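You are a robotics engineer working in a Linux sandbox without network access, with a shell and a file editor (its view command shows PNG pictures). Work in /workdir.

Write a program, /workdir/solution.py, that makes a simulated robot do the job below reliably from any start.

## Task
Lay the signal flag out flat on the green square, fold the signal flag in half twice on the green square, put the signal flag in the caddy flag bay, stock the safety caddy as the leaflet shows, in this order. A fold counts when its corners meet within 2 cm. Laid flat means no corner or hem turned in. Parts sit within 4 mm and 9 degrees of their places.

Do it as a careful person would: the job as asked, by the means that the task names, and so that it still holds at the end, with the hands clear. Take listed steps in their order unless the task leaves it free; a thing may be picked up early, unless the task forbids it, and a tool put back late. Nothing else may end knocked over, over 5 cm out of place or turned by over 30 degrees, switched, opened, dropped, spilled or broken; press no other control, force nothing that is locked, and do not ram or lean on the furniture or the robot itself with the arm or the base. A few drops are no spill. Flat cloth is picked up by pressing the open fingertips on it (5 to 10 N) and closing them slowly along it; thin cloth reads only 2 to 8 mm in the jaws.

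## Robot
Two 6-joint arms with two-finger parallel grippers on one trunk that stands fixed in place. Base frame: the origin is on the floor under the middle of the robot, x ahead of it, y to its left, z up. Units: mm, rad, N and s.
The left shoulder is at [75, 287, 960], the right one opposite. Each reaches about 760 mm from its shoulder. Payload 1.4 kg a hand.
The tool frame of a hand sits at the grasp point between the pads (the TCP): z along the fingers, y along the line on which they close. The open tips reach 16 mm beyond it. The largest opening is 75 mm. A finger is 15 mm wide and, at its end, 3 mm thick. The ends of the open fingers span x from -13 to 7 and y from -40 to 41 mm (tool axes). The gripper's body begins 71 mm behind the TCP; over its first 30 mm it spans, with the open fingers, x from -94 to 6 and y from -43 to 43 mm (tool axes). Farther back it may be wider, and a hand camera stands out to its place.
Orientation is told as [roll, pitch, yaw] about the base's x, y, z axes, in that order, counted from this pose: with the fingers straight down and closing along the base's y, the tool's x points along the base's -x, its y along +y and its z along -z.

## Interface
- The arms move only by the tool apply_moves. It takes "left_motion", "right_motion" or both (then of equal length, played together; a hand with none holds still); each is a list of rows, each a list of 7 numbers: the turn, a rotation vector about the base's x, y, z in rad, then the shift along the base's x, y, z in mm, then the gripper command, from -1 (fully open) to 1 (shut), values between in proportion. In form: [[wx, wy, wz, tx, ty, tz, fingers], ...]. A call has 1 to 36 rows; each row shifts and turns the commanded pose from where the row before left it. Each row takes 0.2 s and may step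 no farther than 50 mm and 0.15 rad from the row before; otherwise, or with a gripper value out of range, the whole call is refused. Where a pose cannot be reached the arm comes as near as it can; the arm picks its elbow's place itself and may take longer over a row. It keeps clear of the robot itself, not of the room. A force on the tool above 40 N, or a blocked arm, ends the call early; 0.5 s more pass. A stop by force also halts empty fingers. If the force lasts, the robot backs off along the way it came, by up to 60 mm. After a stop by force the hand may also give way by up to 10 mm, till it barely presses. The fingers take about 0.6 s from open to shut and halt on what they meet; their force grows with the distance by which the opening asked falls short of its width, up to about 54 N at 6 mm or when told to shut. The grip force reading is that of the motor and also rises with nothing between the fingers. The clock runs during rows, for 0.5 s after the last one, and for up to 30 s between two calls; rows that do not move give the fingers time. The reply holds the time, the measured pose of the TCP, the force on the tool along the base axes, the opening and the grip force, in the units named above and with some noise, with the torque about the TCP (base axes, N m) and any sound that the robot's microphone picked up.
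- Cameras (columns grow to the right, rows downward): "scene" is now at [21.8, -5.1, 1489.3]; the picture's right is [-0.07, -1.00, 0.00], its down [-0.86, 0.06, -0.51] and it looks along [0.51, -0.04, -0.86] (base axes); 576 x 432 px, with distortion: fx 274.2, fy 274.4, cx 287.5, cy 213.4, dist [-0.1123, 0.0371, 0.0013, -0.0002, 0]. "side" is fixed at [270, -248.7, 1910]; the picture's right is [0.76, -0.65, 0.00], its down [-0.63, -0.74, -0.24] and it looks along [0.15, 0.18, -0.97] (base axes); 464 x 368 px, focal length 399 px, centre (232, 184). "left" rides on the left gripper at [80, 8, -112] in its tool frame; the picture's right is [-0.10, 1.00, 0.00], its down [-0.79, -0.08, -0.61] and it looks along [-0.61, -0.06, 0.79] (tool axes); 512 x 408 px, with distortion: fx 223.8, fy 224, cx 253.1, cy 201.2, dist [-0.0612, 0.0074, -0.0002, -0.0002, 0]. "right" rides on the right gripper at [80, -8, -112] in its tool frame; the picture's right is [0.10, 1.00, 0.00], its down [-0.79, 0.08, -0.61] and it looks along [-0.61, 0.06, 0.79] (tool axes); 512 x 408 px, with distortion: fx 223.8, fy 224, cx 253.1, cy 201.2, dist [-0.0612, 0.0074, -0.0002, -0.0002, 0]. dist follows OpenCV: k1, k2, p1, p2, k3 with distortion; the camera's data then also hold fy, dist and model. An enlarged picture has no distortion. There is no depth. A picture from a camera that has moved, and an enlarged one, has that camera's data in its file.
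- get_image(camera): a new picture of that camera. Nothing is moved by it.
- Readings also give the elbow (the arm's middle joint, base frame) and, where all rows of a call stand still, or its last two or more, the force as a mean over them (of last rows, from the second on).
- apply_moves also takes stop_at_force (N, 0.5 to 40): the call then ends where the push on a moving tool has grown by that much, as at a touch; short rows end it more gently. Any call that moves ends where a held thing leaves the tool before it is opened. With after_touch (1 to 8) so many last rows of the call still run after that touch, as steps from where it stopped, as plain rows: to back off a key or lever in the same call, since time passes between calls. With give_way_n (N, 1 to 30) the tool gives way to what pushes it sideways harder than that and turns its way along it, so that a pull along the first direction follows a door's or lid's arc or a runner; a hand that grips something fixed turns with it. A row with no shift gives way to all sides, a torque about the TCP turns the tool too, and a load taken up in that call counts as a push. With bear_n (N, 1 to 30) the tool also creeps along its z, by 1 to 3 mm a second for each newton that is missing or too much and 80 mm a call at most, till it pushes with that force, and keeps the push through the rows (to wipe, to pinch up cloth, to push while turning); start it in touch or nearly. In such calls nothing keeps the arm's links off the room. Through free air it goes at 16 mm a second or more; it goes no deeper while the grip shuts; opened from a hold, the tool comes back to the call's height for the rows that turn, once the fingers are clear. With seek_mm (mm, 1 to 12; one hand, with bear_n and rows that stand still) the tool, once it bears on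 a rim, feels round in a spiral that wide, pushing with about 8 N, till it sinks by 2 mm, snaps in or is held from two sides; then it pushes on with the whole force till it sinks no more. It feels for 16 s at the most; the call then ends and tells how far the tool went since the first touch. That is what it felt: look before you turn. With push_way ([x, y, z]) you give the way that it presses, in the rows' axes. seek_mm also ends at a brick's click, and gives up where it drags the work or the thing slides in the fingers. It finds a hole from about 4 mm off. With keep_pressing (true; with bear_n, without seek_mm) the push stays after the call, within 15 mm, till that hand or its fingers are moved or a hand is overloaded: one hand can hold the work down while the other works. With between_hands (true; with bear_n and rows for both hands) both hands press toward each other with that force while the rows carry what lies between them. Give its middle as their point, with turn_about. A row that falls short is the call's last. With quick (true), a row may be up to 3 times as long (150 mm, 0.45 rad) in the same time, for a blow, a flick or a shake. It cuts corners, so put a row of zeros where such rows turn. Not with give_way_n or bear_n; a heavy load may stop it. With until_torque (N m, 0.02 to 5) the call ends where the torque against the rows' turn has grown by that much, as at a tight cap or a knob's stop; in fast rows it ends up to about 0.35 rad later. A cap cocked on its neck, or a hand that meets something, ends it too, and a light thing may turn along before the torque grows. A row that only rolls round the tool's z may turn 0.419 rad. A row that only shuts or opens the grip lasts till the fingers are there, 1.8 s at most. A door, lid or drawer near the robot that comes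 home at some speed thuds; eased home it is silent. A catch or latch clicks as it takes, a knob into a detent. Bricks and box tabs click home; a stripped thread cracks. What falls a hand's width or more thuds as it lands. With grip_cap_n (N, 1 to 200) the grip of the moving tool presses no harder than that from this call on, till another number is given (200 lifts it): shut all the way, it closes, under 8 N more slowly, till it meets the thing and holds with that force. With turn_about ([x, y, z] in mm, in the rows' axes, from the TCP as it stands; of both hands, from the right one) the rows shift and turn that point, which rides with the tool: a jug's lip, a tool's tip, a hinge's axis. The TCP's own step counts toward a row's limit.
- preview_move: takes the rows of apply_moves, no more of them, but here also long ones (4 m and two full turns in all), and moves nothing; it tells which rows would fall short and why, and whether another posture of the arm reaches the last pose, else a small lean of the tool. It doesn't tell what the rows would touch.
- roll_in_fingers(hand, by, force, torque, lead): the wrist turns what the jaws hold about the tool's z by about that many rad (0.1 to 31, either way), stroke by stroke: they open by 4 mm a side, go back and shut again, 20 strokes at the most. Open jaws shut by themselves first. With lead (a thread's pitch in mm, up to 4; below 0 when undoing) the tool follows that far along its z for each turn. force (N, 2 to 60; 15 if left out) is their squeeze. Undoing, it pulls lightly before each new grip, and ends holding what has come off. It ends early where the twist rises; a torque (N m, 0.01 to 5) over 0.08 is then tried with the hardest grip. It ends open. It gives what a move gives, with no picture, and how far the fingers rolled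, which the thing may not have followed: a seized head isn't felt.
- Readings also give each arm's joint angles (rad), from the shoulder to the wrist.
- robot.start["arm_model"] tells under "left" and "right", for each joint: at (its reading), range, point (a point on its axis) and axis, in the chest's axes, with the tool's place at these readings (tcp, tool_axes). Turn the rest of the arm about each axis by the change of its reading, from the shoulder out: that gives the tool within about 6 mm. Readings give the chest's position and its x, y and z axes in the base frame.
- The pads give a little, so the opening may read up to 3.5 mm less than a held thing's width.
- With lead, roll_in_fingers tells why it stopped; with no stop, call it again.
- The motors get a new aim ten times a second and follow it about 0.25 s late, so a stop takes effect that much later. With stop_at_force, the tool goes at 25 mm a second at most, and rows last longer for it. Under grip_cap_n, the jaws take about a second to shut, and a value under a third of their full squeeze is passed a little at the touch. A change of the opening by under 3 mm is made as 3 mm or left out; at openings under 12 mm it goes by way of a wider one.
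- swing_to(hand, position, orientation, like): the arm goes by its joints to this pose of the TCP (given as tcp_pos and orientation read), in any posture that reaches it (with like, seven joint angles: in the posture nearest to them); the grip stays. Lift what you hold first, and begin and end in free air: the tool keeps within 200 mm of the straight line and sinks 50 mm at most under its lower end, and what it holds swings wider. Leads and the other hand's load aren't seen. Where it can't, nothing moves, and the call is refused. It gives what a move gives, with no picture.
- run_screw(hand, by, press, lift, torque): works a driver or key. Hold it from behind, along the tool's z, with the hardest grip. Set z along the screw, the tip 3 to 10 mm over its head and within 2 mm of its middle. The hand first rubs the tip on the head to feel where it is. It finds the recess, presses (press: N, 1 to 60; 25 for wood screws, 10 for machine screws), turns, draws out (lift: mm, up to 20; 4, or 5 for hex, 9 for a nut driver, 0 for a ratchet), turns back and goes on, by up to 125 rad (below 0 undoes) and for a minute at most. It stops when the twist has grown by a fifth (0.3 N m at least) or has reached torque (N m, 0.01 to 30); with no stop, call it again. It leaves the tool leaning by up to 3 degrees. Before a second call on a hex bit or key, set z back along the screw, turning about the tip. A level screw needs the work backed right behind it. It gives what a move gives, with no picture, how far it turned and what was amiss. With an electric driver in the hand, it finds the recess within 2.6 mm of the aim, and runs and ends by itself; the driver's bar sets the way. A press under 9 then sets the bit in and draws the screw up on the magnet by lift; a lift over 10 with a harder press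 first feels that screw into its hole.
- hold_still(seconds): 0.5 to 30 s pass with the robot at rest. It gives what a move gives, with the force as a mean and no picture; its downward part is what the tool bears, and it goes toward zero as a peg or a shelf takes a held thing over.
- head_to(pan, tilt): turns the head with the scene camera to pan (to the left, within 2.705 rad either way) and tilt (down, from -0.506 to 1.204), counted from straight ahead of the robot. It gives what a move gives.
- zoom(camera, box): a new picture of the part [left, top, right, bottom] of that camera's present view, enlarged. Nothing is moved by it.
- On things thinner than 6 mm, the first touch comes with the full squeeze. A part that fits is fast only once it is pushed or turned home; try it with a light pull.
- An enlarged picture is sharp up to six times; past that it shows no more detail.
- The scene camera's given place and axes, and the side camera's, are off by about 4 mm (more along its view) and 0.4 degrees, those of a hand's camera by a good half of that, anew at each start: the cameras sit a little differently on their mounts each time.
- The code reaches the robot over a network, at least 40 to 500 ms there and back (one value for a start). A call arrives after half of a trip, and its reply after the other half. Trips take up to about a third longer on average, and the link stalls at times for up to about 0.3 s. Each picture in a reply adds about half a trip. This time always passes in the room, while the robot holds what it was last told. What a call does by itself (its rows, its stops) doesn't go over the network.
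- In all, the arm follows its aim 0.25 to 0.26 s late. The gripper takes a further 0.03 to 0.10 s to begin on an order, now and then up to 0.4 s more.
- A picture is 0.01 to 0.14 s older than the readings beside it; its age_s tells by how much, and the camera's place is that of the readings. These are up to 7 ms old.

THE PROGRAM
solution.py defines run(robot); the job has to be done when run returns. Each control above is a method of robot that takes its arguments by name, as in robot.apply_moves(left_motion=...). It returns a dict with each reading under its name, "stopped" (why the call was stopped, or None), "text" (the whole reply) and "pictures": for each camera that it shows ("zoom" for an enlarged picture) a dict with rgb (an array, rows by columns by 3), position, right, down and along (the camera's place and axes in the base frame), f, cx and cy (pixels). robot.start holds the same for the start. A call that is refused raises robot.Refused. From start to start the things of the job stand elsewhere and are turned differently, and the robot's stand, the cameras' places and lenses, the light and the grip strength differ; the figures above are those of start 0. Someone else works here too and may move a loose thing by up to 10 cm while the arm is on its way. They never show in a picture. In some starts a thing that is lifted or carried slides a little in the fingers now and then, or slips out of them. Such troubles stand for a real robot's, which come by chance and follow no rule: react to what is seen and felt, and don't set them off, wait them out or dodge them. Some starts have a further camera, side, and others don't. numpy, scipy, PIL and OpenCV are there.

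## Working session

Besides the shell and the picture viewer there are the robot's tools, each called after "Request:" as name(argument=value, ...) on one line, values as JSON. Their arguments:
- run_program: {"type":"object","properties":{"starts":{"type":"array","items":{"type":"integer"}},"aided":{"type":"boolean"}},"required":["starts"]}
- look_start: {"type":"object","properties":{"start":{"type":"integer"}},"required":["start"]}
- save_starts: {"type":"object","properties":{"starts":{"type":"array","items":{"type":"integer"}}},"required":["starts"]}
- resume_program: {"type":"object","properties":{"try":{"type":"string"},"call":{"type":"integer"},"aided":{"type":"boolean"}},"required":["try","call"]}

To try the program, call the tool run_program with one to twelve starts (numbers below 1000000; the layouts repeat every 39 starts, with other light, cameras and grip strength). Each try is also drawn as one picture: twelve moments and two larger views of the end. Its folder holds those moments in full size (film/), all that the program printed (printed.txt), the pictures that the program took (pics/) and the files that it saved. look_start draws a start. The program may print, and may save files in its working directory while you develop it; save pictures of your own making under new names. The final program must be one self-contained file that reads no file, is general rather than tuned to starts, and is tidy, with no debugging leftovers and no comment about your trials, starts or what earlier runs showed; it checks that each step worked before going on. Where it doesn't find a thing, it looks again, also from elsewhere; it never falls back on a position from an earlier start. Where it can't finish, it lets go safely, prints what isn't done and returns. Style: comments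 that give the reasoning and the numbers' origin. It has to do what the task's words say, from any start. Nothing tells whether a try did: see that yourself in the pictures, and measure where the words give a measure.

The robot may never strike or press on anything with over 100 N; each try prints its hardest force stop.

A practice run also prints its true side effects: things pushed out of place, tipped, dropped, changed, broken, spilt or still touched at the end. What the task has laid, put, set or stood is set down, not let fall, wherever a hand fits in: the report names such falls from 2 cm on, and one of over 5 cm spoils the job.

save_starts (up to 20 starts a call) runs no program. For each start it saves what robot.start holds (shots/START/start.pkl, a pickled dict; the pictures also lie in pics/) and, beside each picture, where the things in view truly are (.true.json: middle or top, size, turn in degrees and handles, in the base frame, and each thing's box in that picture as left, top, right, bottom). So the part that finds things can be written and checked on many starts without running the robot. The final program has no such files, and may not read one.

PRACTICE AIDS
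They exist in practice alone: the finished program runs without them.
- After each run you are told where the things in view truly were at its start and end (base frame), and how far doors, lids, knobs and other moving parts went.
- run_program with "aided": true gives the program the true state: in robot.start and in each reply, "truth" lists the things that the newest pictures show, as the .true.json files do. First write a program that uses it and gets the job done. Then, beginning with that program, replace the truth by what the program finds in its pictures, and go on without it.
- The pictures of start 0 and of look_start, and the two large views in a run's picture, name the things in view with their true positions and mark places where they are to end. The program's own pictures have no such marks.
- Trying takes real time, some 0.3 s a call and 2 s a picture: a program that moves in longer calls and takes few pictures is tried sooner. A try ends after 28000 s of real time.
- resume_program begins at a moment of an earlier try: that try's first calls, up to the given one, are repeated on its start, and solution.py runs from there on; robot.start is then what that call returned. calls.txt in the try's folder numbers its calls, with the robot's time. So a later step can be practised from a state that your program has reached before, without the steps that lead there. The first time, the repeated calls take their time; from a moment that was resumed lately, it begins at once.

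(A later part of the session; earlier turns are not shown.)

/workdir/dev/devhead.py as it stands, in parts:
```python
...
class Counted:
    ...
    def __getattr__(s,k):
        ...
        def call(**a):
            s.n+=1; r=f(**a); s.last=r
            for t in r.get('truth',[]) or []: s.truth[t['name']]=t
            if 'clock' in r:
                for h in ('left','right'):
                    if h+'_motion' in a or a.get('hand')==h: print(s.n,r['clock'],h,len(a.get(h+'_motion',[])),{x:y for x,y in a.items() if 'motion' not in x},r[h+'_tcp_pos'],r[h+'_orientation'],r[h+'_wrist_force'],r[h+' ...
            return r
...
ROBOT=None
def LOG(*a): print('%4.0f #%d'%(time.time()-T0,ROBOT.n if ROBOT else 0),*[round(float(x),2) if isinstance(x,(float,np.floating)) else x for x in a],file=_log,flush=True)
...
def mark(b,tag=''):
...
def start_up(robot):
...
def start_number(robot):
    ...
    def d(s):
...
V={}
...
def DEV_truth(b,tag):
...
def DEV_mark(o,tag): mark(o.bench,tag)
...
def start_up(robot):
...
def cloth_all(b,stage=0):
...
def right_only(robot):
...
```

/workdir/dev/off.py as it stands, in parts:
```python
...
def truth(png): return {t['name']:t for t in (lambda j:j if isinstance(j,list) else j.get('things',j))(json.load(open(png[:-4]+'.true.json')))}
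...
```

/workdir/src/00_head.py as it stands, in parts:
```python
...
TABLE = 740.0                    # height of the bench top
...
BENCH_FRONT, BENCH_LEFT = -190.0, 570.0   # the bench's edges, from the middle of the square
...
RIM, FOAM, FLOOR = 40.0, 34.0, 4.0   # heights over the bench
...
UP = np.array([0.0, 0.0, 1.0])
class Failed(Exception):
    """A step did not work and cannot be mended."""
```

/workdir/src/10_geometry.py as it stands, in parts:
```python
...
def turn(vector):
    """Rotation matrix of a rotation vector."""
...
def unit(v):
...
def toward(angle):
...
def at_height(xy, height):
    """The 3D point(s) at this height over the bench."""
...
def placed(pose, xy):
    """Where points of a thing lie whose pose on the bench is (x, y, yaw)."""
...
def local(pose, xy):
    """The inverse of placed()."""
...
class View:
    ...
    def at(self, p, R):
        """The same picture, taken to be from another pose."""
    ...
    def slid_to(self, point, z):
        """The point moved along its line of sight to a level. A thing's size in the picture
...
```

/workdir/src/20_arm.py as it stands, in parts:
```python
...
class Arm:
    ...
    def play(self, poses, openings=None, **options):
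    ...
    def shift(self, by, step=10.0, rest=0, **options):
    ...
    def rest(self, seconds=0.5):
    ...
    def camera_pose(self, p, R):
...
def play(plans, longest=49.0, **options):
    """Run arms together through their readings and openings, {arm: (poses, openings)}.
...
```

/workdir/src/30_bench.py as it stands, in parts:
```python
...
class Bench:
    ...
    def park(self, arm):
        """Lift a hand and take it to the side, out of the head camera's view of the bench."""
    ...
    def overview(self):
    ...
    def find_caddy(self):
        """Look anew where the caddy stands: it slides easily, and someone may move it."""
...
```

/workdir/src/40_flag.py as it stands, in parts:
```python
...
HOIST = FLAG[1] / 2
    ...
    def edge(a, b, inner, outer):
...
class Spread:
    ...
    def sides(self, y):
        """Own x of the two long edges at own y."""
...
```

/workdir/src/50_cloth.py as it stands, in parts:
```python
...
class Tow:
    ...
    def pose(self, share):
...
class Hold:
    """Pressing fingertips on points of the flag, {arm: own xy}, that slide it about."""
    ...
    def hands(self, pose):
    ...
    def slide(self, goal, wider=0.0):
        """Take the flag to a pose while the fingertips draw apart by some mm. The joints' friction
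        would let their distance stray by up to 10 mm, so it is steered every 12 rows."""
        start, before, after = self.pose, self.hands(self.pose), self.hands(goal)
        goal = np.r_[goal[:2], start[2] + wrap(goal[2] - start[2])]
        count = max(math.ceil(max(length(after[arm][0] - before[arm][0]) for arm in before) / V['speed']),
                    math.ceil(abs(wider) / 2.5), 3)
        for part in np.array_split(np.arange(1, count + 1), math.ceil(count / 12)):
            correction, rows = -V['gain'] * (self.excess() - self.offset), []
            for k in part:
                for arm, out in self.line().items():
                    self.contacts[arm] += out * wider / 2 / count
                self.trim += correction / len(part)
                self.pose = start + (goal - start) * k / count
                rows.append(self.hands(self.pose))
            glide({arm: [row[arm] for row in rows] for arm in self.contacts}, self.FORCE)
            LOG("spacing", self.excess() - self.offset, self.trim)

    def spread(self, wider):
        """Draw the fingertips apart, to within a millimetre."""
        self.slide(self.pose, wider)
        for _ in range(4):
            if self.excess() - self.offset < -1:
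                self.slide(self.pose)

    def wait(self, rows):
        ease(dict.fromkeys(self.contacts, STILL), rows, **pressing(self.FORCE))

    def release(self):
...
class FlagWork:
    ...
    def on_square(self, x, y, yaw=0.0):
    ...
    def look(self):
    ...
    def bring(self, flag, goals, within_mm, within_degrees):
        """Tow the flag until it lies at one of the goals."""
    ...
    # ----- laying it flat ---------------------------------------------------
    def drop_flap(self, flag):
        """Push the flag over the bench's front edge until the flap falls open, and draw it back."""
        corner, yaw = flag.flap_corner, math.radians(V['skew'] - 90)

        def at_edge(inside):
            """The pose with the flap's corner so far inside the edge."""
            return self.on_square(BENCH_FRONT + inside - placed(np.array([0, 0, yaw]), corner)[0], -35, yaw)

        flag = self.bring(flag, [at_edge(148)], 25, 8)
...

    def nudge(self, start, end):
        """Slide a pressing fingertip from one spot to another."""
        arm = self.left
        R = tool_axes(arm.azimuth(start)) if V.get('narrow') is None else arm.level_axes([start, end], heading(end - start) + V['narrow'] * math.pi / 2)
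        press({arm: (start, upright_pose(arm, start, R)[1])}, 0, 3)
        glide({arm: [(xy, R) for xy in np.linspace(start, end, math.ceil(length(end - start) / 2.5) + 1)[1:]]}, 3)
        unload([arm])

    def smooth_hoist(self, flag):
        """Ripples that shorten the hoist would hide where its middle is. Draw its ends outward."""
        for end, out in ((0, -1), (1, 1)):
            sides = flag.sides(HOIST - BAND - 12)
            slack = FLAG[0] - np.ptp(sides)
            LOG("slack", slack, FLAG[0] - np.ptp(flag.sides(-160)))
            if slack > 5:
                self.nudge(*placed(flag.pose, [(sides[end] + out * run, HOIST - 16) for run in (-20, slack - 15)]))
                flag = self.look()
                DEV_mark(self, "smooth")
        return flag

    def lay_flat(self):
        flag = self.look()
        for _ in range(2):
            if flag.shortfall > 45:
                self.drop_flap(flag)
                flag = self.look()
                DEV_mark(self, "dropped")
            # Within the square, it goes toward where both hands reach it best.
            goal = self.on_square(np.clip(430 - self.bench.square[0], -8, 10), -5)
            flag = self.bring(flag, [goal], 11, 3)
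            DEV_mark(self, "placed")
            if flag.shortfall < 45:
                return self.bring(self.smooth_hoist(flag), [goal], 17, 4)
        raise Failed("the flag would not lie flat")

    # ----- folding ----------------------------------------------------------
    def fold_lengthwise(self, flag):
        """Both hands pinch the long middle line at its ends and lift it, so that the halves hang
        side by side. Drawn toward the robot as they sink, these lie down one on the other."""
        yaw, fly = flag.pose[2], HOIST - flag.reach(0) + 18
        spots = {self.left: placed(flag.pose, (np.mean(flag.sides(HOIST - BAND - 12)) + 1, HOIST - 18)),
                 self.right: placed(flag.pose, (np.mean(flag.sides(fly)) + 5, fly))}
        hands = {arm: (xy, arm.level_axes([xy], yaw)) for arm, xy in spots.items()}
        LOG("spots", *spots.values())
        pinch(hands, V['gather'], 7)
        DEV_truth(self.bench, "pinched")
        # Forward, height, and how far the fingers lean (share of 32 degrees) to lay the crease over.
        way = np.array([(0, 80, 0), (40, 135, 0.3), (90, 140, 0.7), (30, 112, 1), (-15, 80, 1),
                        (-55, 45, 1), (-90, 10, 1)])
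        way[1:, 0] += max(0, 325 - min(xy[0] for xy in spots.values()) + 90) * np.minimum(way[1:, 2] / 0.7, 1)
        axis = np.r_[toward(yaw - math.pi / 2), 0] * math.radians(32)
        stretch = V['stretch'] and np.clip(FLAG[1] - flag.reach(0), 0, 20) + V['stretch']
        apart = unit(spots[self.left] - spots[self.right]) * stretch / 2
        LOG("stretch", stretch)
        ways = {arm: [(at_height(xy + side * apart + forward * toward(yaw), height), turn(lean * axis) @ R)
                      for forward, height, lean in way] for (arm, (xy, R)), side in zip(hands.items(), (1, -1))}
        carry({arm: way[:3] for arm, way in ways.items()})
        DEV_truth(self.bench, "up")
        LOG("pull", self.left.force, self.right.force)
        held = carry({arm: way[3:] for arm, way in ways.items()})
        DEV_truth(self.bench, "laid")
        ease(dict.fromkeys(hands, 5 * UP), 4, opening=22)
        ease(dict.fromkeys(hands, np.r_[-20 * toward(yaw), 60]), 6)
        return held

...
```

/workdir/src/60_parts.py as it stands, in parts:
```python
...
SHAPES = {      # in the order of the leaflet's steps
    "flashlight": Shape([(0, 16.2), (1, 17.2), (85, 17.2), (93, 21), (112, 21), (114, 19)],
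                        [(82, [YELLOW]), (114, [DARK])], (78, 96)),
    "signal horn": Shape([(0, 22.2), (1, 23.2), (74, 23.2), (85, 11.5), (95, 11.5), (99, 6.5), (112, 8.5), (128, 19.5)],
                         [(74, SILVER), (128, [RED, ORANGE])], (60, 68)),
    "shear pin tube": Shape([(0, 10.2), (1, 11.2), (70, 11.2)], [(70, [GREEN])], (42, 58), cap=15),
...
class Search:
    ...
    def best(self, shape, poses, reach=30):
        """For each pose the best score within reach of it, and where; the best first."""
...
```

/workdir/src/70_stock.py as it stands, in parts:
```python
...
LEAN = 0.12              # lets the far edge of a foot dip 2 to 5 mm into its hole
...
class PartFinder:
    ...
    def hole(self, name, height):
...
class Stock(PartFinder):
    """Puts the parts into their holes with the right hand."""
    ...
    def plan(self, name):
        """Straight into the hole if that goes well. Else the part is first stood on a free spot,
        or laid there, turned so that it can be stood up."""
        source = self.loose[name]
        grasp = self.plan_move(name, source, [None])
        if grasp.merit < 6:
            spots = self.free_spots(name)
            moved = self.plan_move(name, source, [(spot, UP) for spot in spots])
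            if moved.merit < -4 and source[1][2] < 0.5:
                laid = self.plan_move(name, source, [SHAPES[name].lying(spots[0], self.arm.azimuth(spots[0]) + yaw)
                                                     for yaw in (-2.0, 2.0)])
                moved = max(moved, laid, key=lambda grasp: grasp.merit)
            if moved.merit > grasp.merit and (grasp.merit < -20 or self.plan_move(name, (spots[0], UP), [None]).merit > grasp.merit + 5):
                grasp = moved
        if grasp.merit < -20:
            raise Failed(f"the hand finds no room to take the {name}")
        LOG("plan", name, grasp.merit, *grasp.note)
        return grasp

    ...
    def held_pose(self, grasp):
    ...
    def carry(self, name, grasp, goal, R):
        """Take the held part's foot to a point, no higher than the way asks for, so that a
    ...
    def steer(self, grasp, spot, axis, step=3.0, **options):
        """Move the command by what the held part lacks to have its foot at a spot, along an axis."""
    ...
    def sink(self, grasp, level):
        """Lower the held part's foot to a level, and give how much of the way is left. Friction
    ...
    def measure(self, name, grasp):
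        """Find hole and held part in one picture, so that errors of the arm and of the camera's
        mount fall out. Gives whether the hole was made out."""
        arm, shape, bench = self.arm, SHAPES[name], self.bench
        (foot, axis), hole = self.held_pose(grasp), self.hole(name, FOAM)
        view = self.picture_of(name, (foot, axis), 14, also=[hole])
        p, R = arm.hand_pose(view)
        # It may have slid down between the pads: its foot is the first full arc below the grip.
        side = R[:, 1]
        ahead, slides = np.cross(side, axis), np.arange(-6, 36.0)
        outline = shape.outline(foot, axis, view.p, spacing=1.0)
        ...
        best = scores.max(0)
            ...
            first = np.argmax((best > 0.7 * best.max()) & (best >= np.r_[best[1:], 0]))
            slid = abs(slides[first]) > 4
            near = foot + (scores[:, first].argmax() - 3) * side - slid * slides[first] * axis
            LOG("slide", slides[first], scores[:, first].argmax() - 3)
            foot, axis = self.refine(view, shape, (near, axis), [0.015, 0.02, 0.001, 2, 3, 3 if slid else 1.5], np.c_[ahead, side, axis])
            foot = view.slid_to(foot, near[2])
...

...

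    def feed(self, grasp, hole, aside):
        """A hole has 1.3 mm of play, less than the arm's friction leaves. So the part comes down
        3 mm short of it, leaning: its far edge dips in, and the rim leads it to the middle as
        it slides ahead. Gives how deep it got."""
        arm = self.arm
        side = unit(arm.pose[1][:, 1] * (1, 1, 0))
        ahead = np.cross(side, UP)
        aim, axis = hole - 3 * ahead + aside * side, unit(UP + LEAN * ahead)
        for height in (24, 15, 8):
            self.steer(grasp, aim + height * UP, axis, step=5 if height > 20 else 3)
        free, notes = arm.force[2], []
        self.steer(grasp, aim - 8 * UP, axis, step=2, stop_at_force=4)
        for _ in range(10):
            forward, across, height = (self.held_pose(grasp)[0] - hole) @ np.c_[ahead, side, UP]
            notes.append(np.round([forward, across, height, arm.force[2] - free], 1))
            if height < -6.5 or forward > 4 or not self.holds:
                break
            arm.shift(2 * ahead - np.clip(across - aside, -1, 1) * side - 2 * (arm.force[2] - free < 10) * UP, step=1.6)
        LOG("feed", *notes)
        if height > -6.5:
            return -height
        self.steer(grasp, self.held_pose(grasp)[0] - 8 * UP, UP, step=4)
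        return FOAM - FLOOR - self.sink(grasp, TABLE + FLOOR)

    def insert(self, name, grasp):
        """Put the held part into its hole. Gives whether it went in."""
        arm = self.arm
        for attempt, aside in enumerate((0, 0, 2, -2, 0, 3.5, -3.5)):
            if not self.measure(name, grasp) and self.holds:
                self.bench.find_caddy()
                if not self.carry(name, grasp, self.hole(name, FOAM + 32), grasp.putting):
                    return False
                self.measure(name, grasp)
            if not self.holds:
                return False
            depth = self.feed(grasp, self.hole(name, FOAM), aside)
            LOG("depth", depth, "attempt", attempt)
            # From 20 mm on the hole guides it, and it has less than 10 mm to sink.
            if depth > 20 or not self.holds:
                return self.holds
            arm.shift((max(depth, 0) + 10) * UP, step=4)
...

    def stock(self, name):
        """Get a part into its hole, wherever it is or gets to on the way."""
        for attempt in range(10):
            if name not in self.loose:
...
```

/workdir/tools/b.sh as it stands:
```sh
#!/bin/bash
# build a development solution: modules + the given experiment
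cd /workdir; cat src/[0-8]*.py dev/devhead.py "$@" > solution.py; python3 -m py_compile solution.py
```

```bash
cd /workdir; t(){ awk -v a=$2 -v b=$3 '$1>=a && $1<=b' runs/131_start$1/trace.txt | sed 's/ right//; s/stopped in.*/STOP/; s/None.*//' | cut -c1-140; echo; }; t 10 215 226; t 2 212 223; t 11 418 429
```

```text
215 406.2 4 {} [519.9, -207.9, 828.2] [-0.064, -0.206, 0.218] [-1.0, -0.5, 0.5] [0.02, 0.01, 0.02] 15.8 50.8 
216 408.5 9 {'stop_at_force': 4} [520.0, -208.5, 819.4] [-0.063, -0.208, 0.216] [-3.7, -0.7, 0.9] [0.01, -0.04, 0.02] 15.8 50.3 STOP
217 409.7 2 {} [520.7, -207.0, 819.6] [-0.065, -0.201, 0.218] [-6.3, -2.0, 2.8] [0.14, -0.15, 0.05] 15.8 50.9 
218 410.9 2 {} [520.9, -207.7, 819.0] [-0.065, -0.197, 0.216] [-5.4, -1.8, 5.8] [0.22, -0.27, 0.03] 15.8 50.8 
219 412.1 2 {} [521.1, -207.2, 818.8] [-0.065, -0.192, 0.218] [-6.9, -2.6, 9.4] [0.32, -0.4, 0.07] 15.8 50.7 
220 413.2 2 {} [521.6, -207.8, 818.7] [-0.065, -0.185, 0.216] [-6.8, -2.6, 11.9] [0.43, -0.51, 0.05] 15.8 51.3 
221 414.4 2 {} [522.1, -207.1, 818.8] [-0.063, -0.178, 0.216] [-7.5, -2.2, 12.3] [0.52, -0.54, 0.06] 15.8 51.4 
222 415.6 2 {} [522.6, -207.0, 819.2] [-0.063, -0.173, 0.216] [-8.8, -1.8, 13.1] [0.47, -0.59, 0.08] 15.8 51.1 
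223 416.7 2 {} [522.6, -206.5, 819.4] [-0.063, -0.17, 0.218] [-8.4, -1.9, 11.9] [0.46, -0.65, 0.07] 15.8 51.0 
224 417.9 2 {} [523.5, -207.1, 820.0] [-0.063, -0.162, 0.216] [-9.2, -3.6, 12.4] [0.5, -0.77, 0.15] 15.8 50.8 
225 419.0 2 {} [523.8, -206.6, 820.3] [-0.063, -0.157, 0.218] [-9.5, -2.0, 12.8] [0.5, -0.76, 0.16] 15.8 51.1 
226 420.1 2 {} [524.3, -206.5, 820.5] [-0.061, -0.152, 0.218] [-8.9, -2.6, 13.9] [0.55, -0.8, 0.13] 15.8 50.6 

212 388.4 5 {} [467.4, -313.4, 832.4] [0.005, 0.005, -0.359] [-0.8, -0.3, 0.9] [-0.05, 0.03, -0.02] 15.5 54.6 
213 390.8 10 {'stop_at_force': 4} [468.3, -313.3, 822.1] [0.007, 0.0, -0.36] [3.2, -0.7, 3.2] [-0.03, 0.05, 0.01] 15.5 55.0 STOP
214 391.9 2 {} [470.4, -314.0, 821.8] [0.007, -0.002, -0.36] [-3.4, 0.0, 0.2] [-0.02, 0.02, 0.03] 15.5 55.2 
215 392.9 2 {} [471.1, -315.2, 819.2] [0.009, 0.003, -0.363] [-4.6, 0.4, 1.1] [-0.01, 0.0, -0.02] 15.5 54.9 
216 394.0 2 {} [471.1, -315.7, 818.4] [0.009, 0.011, -0.361] [-5.0, 0.6, 3.7] [-0.05, -0.18, 0.0] 15.5 54.9 
217 395.1 2 {} [471.7, -314.3, 818.4] [0.011, 0.019, -0.361] [-5.4, 1.8, 5.8] [-0.05, -0.28, 0.01] 15.5 54.4 
218 396.2 2 {} [471.6, -315.1, 818.1] [0.012, 0.023, -0.359] [-3.9, 0.5, 7.7] [-0.13, -0.42, 0.03] 15.5 55.6 
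219 397.3 2 {} [471.8, -315.4, 817.9] [0.016, 0.032, -0.356] [-6.1, 1.5, 12.1] [-0.17, -0.6, 0.05] 15.5 54.9 
220 398.3 2 {} [471.9, -315.3, 818.0] [0.014, 0.035, -0.354] [-6.6, 1.4, 11.8] [-0.14, -0.62, 0.09] 15.5 55.0 
221 399.4 2 {} [472.1, -316.1, 818.3] [0.017, 0.045, -0.354] [-7.2, 2.4, 11.9] [-0.14, -0.68, 0.03] 15.5 55.0 
222 400.5 2 {} [472.7, -316.0, 818.9] [0.017, 0.05, -0.354] [-6.8, 1.5, 10.5] [-0.15, -0.65, 0.06] 15.5 55.1 
223 401.6 2 {} [473.2, -316.5, 818.9] [0.019, 0.059, -0.353] [-7.1, 2.3, 14.7] [-0.13, -0.76, 0.08] 15.5 55.2 

418 966.5 4 {} [468.6, -161.9, 828.9] [-0.016, -0.223, -0.164] [-0.8, -1.0, 4.9] [-0.06, 0.01, -0.05] 23.8 50.5 
419 967.9 10 {'stop_at_force': 4} [468.7, -161.8, 829.4] [-0.016, -0.225, -0.164] [1.6, 0.7, 4.5] [-0.01, -0.05, -0.03] 23.8 50.5 STOP
420 968.9 2 {} [470.1, -162.0, 829.1] [-0.014, -0.223, -0.166] [-4.1, -1.8, 3.7] [-0.08, -0.01, -0.01] 23.8 50.8 
421 969.9 2 {} [470.5, -162.5, 828.8] [-0.011, -0.218, -0.168] [-4.0, -1.0, 5.9] [-0.09, -0.05, -0.03] 23.8 50.8 
422 970.8 2 {} [470.8, -162.2, 828.2] [-0.014, -0.213, -0.168] [-3.9, -0.7, 9.9] [-0.11, -0.01, -0.03] 23.8 50.7 
423 971.8 2 {} [471.6, -162.6, 827.9] [-0.013, -0.208, -0.167] [-4.5, -1.5, 11.3] [-0.12, -0.04, -0.02] 23.8 50.6 
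424 972.8 2 {} [472.1, -162.9, 827.4] [-0.014, -0.202, -0.165] [-5.1, -0.7, 16.1] [-0.13, -0.08, -0.06] 23.8 49.6 
425 973.8 2 {} [472.9, -162.8, 827.4] [-0.016, -0.195, -0.166] [-5.5, -1.6, 17.4] [-0.12, -0.07, -0.02] 23.8 50.4 
426 974.8 2 {} [473.4, -162.7, 827.3] [-0.018, -0.192, -0.164] [-4.9, -1.2, 16.2] [-0.11, -0.01, -0.07] 23.8 50.8 
427 975.8 2 {} [474.3, -162.7, 827.4] [-0.019, -0.185, -0.162] [-5.9, -0.7, 17.0] [-0.1, 0.0, 0.0] 23.8 50.6 
428 976.8 2 {} [474.7, -162.7, 827.6] [-0.019, -0.181, -0.161] [-6.8, -0.4, 15.1] [-0.09, -0.01, -0.02] 23.8 50.9 
429 977.8 2 {} [474.8, -162.7, 827.4] [-0.021, -0.176, -0.159] [-6.4, -0.4, 17.0] [-0.09, 0.01, -0.04] 23.8 50.6 
```

```bash
cd /workdir; python3 - <<'E'
s=open('src/70_stock.py').read()
a=s.index('    def feed(self'); b=s.index('    def stock(self')
s=s[:a]+'''    def feed(self, grasp, hole, aside):
        """A hole has 1.3 mm of play, less than the arm's friction leaves. So the part comes down
        3 mm short of it, leaning: its far edge dips in, and the rim leads it to the middle as
        it slides ahead. Gives how deep it got."""
        arm, forces = self.arm, []
        side = unit(arm.pose[1][:, 1] * (1, 1, 0))
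        ahead = np.cross(side, UP)
        aim, axis = hole - 3 * ahead + aside * side, unit(UP + LEAN * ahead)
        for height in (24, 15, 8):
            self.steer(grasp, aim + height * UP, axis, step=5 if height > 20 else 3)
            forces.append(arm.force[2])
        self.steer(grasp, aim - 8 * UP, axis, step=2, stop_at_force=4)
        notes = []
        for _ in range(14):
            off, push = self.held_pose(grasp)[0] - aim, arm.force[2] - np.median(forces)
            notes.append(np.round([off @ ahead - 3, off @ side, off[2], push], 1))
            if off[2] < -5.5 or off @ ahead > 7 or not self.holds:
                break
            # The soft wrist pushes ahead with 0.35 N a mm, so the foot slides only under a light push.
            down = np.interp(push, [2, 4, 7], [2, 0, -1]) * UP
            if off[2] < 2 or push > 3:
                arm.shift(2 * ahead - down, step=1.6)
            else:
                arm.shift(-np.clip(off, -1, 1) * (1, 1, 0) - down, step=1.6)
        LOG("feed", *notes)
        arm.play([arm.read])        # a push against the hole's wall would bind it
        self.steer(grasp, self.held_pose(grasp)[0] - 6 * UP, UP, step=4)
        return FOAM - FLOOR - self.sink(grasp, TABLE + FLOOR)

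    def insert(self, name, grasp):
        """Put the held part into its hole. Gives whether it went in."""
        arm = self.arm
        for attempt, aside in enumerate((0, 0, 2, -2, 0, 3.5, -3.5)):
            if not self.measure(name, grasp) and self.holds:
                self.bench.find_caddy()
                if not self.carry(name, grasp, self.hole(name, FOAM + 32), grasp.putting):
                    return False
                self.measure(name, grasp)
            if not self.holds:
                return False
            depth = self.feed(grasp, self.hole(name, FOAM), aside)
            LOG("depth", depth, "attempt", attempt)
            # From 20 mm on the hole guides it, and it has less than 10 mm to sink.
            if depth > 20 or not self.holds:
                return self.holds
            if depth < 4:
                # It stands on the foam, which tells how far along the camera's line of sight it is.
                (p, R), foot = arm.pose, self.held_pose(grasp)[0]
                foot = arm.lens.at(*arm.camera_pose(p, R)).slid_to(foot, TABLE + FOAM - 1)
                grasp.held = R.T @ (foot - p), grasp.held[1]
            arm.shift((max(depth, 0) + 12) * UP, step=4)
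            self.steer(grasp, self.hole(name, FOAM + 32), UP, step=6)
            arm.rest()
        return False

'''+s[b:]
s=s.replace('''            slid = abs(slides[first]) > 4
            near = foot + (scores[:, first].argmax() - 3) * side - slid * slides[first] * axis
''','''            # Less than 5 mm is rather the foot standing off to the front or back, which looks alike.
            slide = slides[first] * (slides[first] > 5)
            near = foot + (scores[:, first].argmax() - 3) * side - slides[first] * axis
            near = view.slid_to(near, foot[2] - slide)
''').replace("3 if slid else 1.5","3 if slide else 1.5").replace("np.arange(-6, 36.0)","np.arange(-9, 36.0)")
s=s.replace("for yaw in (-2.0, 2.0)])","for yaw in (-1.57, 1.57, -2.1, 2.1, -1.0, 1.0)])")
s=s.replace("for attempt in range(10):","for attempt in range(8):")
open('src/70_stock.py','w').write(s)

s=open('src/50_cloth.py').read()
a=s.index('    def drop_flap(self'); b=s.index('    def nudge(self')
s=s[:a]+'''    def drop_flap(self, flag, push_to):
        """Push the flag over the bench's front edge until the flap falls open, and draw it back."""
        corner, yaw = flag.flap_corner, math.radians(-104)

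        def at_edge(inside):
            """The pose with the flap's corner so far inside the edge."""
            return self.on_square(BENCH_FRONT + inside - placed(np.array([0, 0, yaw]), corner)[0], -33, yaw)

        flag = self.bring(flag, [at_edge(148)], 25, 8)
        DEV_mark(self, "edge")
        hold = Hold(flag.pose, {self.left: (0, corner[1] - 38)})
        hold.slide(at_edge(110))
        hold.release()
        flag = self.look()
        y = min(corner[1] + 75, HOIST - 30)
        hold = Hold(flag.pose, {self.left: (-120, y), self.right: (120, y)})
        hold.slide(at_edge(66), wider=-8)
        hold.slide(at_edge(push_to))
        hold.wait(6)
        DEV_truth(self.bench, "hung")
        side = local(self.bench.square, hold.pose)[1]
        hold.slide(self.on_square(-170, side, -math.pi / 2))
        goals = [self.on_square(x, side, -math.pi / 2) for x in range(0, -170, -10)]
        hold.slide(next(filter(hold.reaches, goals), goals[-1]))
        DEV_truth(self.bench, "back")
        hold.release()

'''+s[b:]
a=s.index('    def smooth_hoist(self'); b=s.index('    # ----- folding')
s=s[:a]+'''    def lay_flat(self):
        flag = self.look()
        for push_to in (38, 15, 0):
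            if flag.shortfall > 45:
                self.drop_flap(flag, push_to)
                flag = self.look()
                DEV_mark(self, "dropped")
        if flag.shortfall > 45:
            raise Failed("the flag would not lie flat")
        # Within the square, it goes toward where both hands reach it best.
        return self.bring(flag, [self.on_square(np.clip(430 - self.bench.square[0], -8, 10), -5)], 11, 3)

'''+s[b:]
a=s.index('    def spread(self'); b=s.index('    def wait(self')
s=s[:a]+s[b:]
s=s.replace("V['speed']","3.5").replace("-V['gain']","-0.8").replace("V['gather']","44").replace("np.mean(flag.sides(fly)) + 5","np.mean(flag.sides(fly)) + V['fly']")
a=s.index("        stretch = V['stretch']"); b=s.index("        carry({arm: way[:3]")
s=s[:a]+'''        ways = {arm: [(at_height(xy + forward * toward(yaw), height), turn(lean * axis) @ R)
                      for forward, height, lean in way] for arm, (xy, R) in hands.items()}
'''+s[b:]
open('src/50_cloth.py','w').write(s)
d=open('dev/devhead.py').read()
d=d.replace("            s.n+=1; r=f(**a); s.last=r","            if s.n>V.get('limit',9999): raise SystemExit\n            s.n+=1; r=f(**a); s.last=r")
open('dev/devhead.py','w').write(d)
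E
cat > dev/e132.py <<'E'
def parts(robot,n):
    b=right_only(robot); R=b.right; LOG('start',n); mark(b,'ready')
    s=Stock(b); names=list(SHAPES); V['limit']=480
    V['drops']={names[n%8]:[.2,.5,.8][n%3]}
    for name in SHAPES:
        try: s.stock(name); mark(s,name)
        except Failed as e:
            LOG('FAILED',e); t=ROBOT.truth.get(name); LOG('truth',t)
            if s.holds: break
            s.seated.append(name); s.loose.pop(name,None)
    b.park(R); b.overview()
def run(robot):
    n=start_number(robot)
    try:
        if n>12: return parts(robot,n)
        b=start_up(robot); LOG('start',n); mark(b,'ready')
        V.update(fly=9,press=1,bias=5,bite=32,depth=0,limit=480)
        cloth_all(b)
    except SystemExit: LOG('LIMIT')
E
tools/b.sh dev/e132.py; cat dev/tab.py
```

```text
import sys,re,glob,numpy as np
run=sys.argv[1]; tags=sys.argv[2].split(',')
for s in sorted(int(d.split('start')[1]) for d in glob.glob('runs/%s_start*'%run)):
    row=[]; last=None
    for l in open('runs/%s_start%d/log.txt'%(run,s)):
        m=re.findall(r'(-?\d+),(-?\d+),(-?\d+)',l)
        if len(m)==4: last=np.array(m,int)
        w=l.split()
        t=w[3] if w[2]=='MARK' and len(w)>3 else w[2] if len(m)==4 else None
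        if t in tags and last is not None:
            A,B,C,D=last; f=lambda v:'%d,%d'%tuple(v[:2]) if t!='hang' else '%d,z%d'%(v[0],v[2])
            if t in('flat','dropped','placed','smooth'): row.append('%s AD%d AB%d DC%d BC%d'%(t,*[np.linalg.norm(v) for v in(A-D,A-B,D-C,B-C)]))
            else: row.append('%s %s/%s'%(t,f(A-D),f(B-C))+(' AB %s DC %s'%(f(A-B),f(D-C)) if np.linalg.norm(A-B)<100 else '')+(' [%d]'%max(np.linalg.norm(last[:,None]-last,axis=2).ravel()) if np.linalg.norm(A-B)<100 and t!='hang' else ''))
        if 'FAILED' in l or 'STOPPED' in l: row.append(' '.join(w[2:]))
    print(s,' | '.join(row))
```

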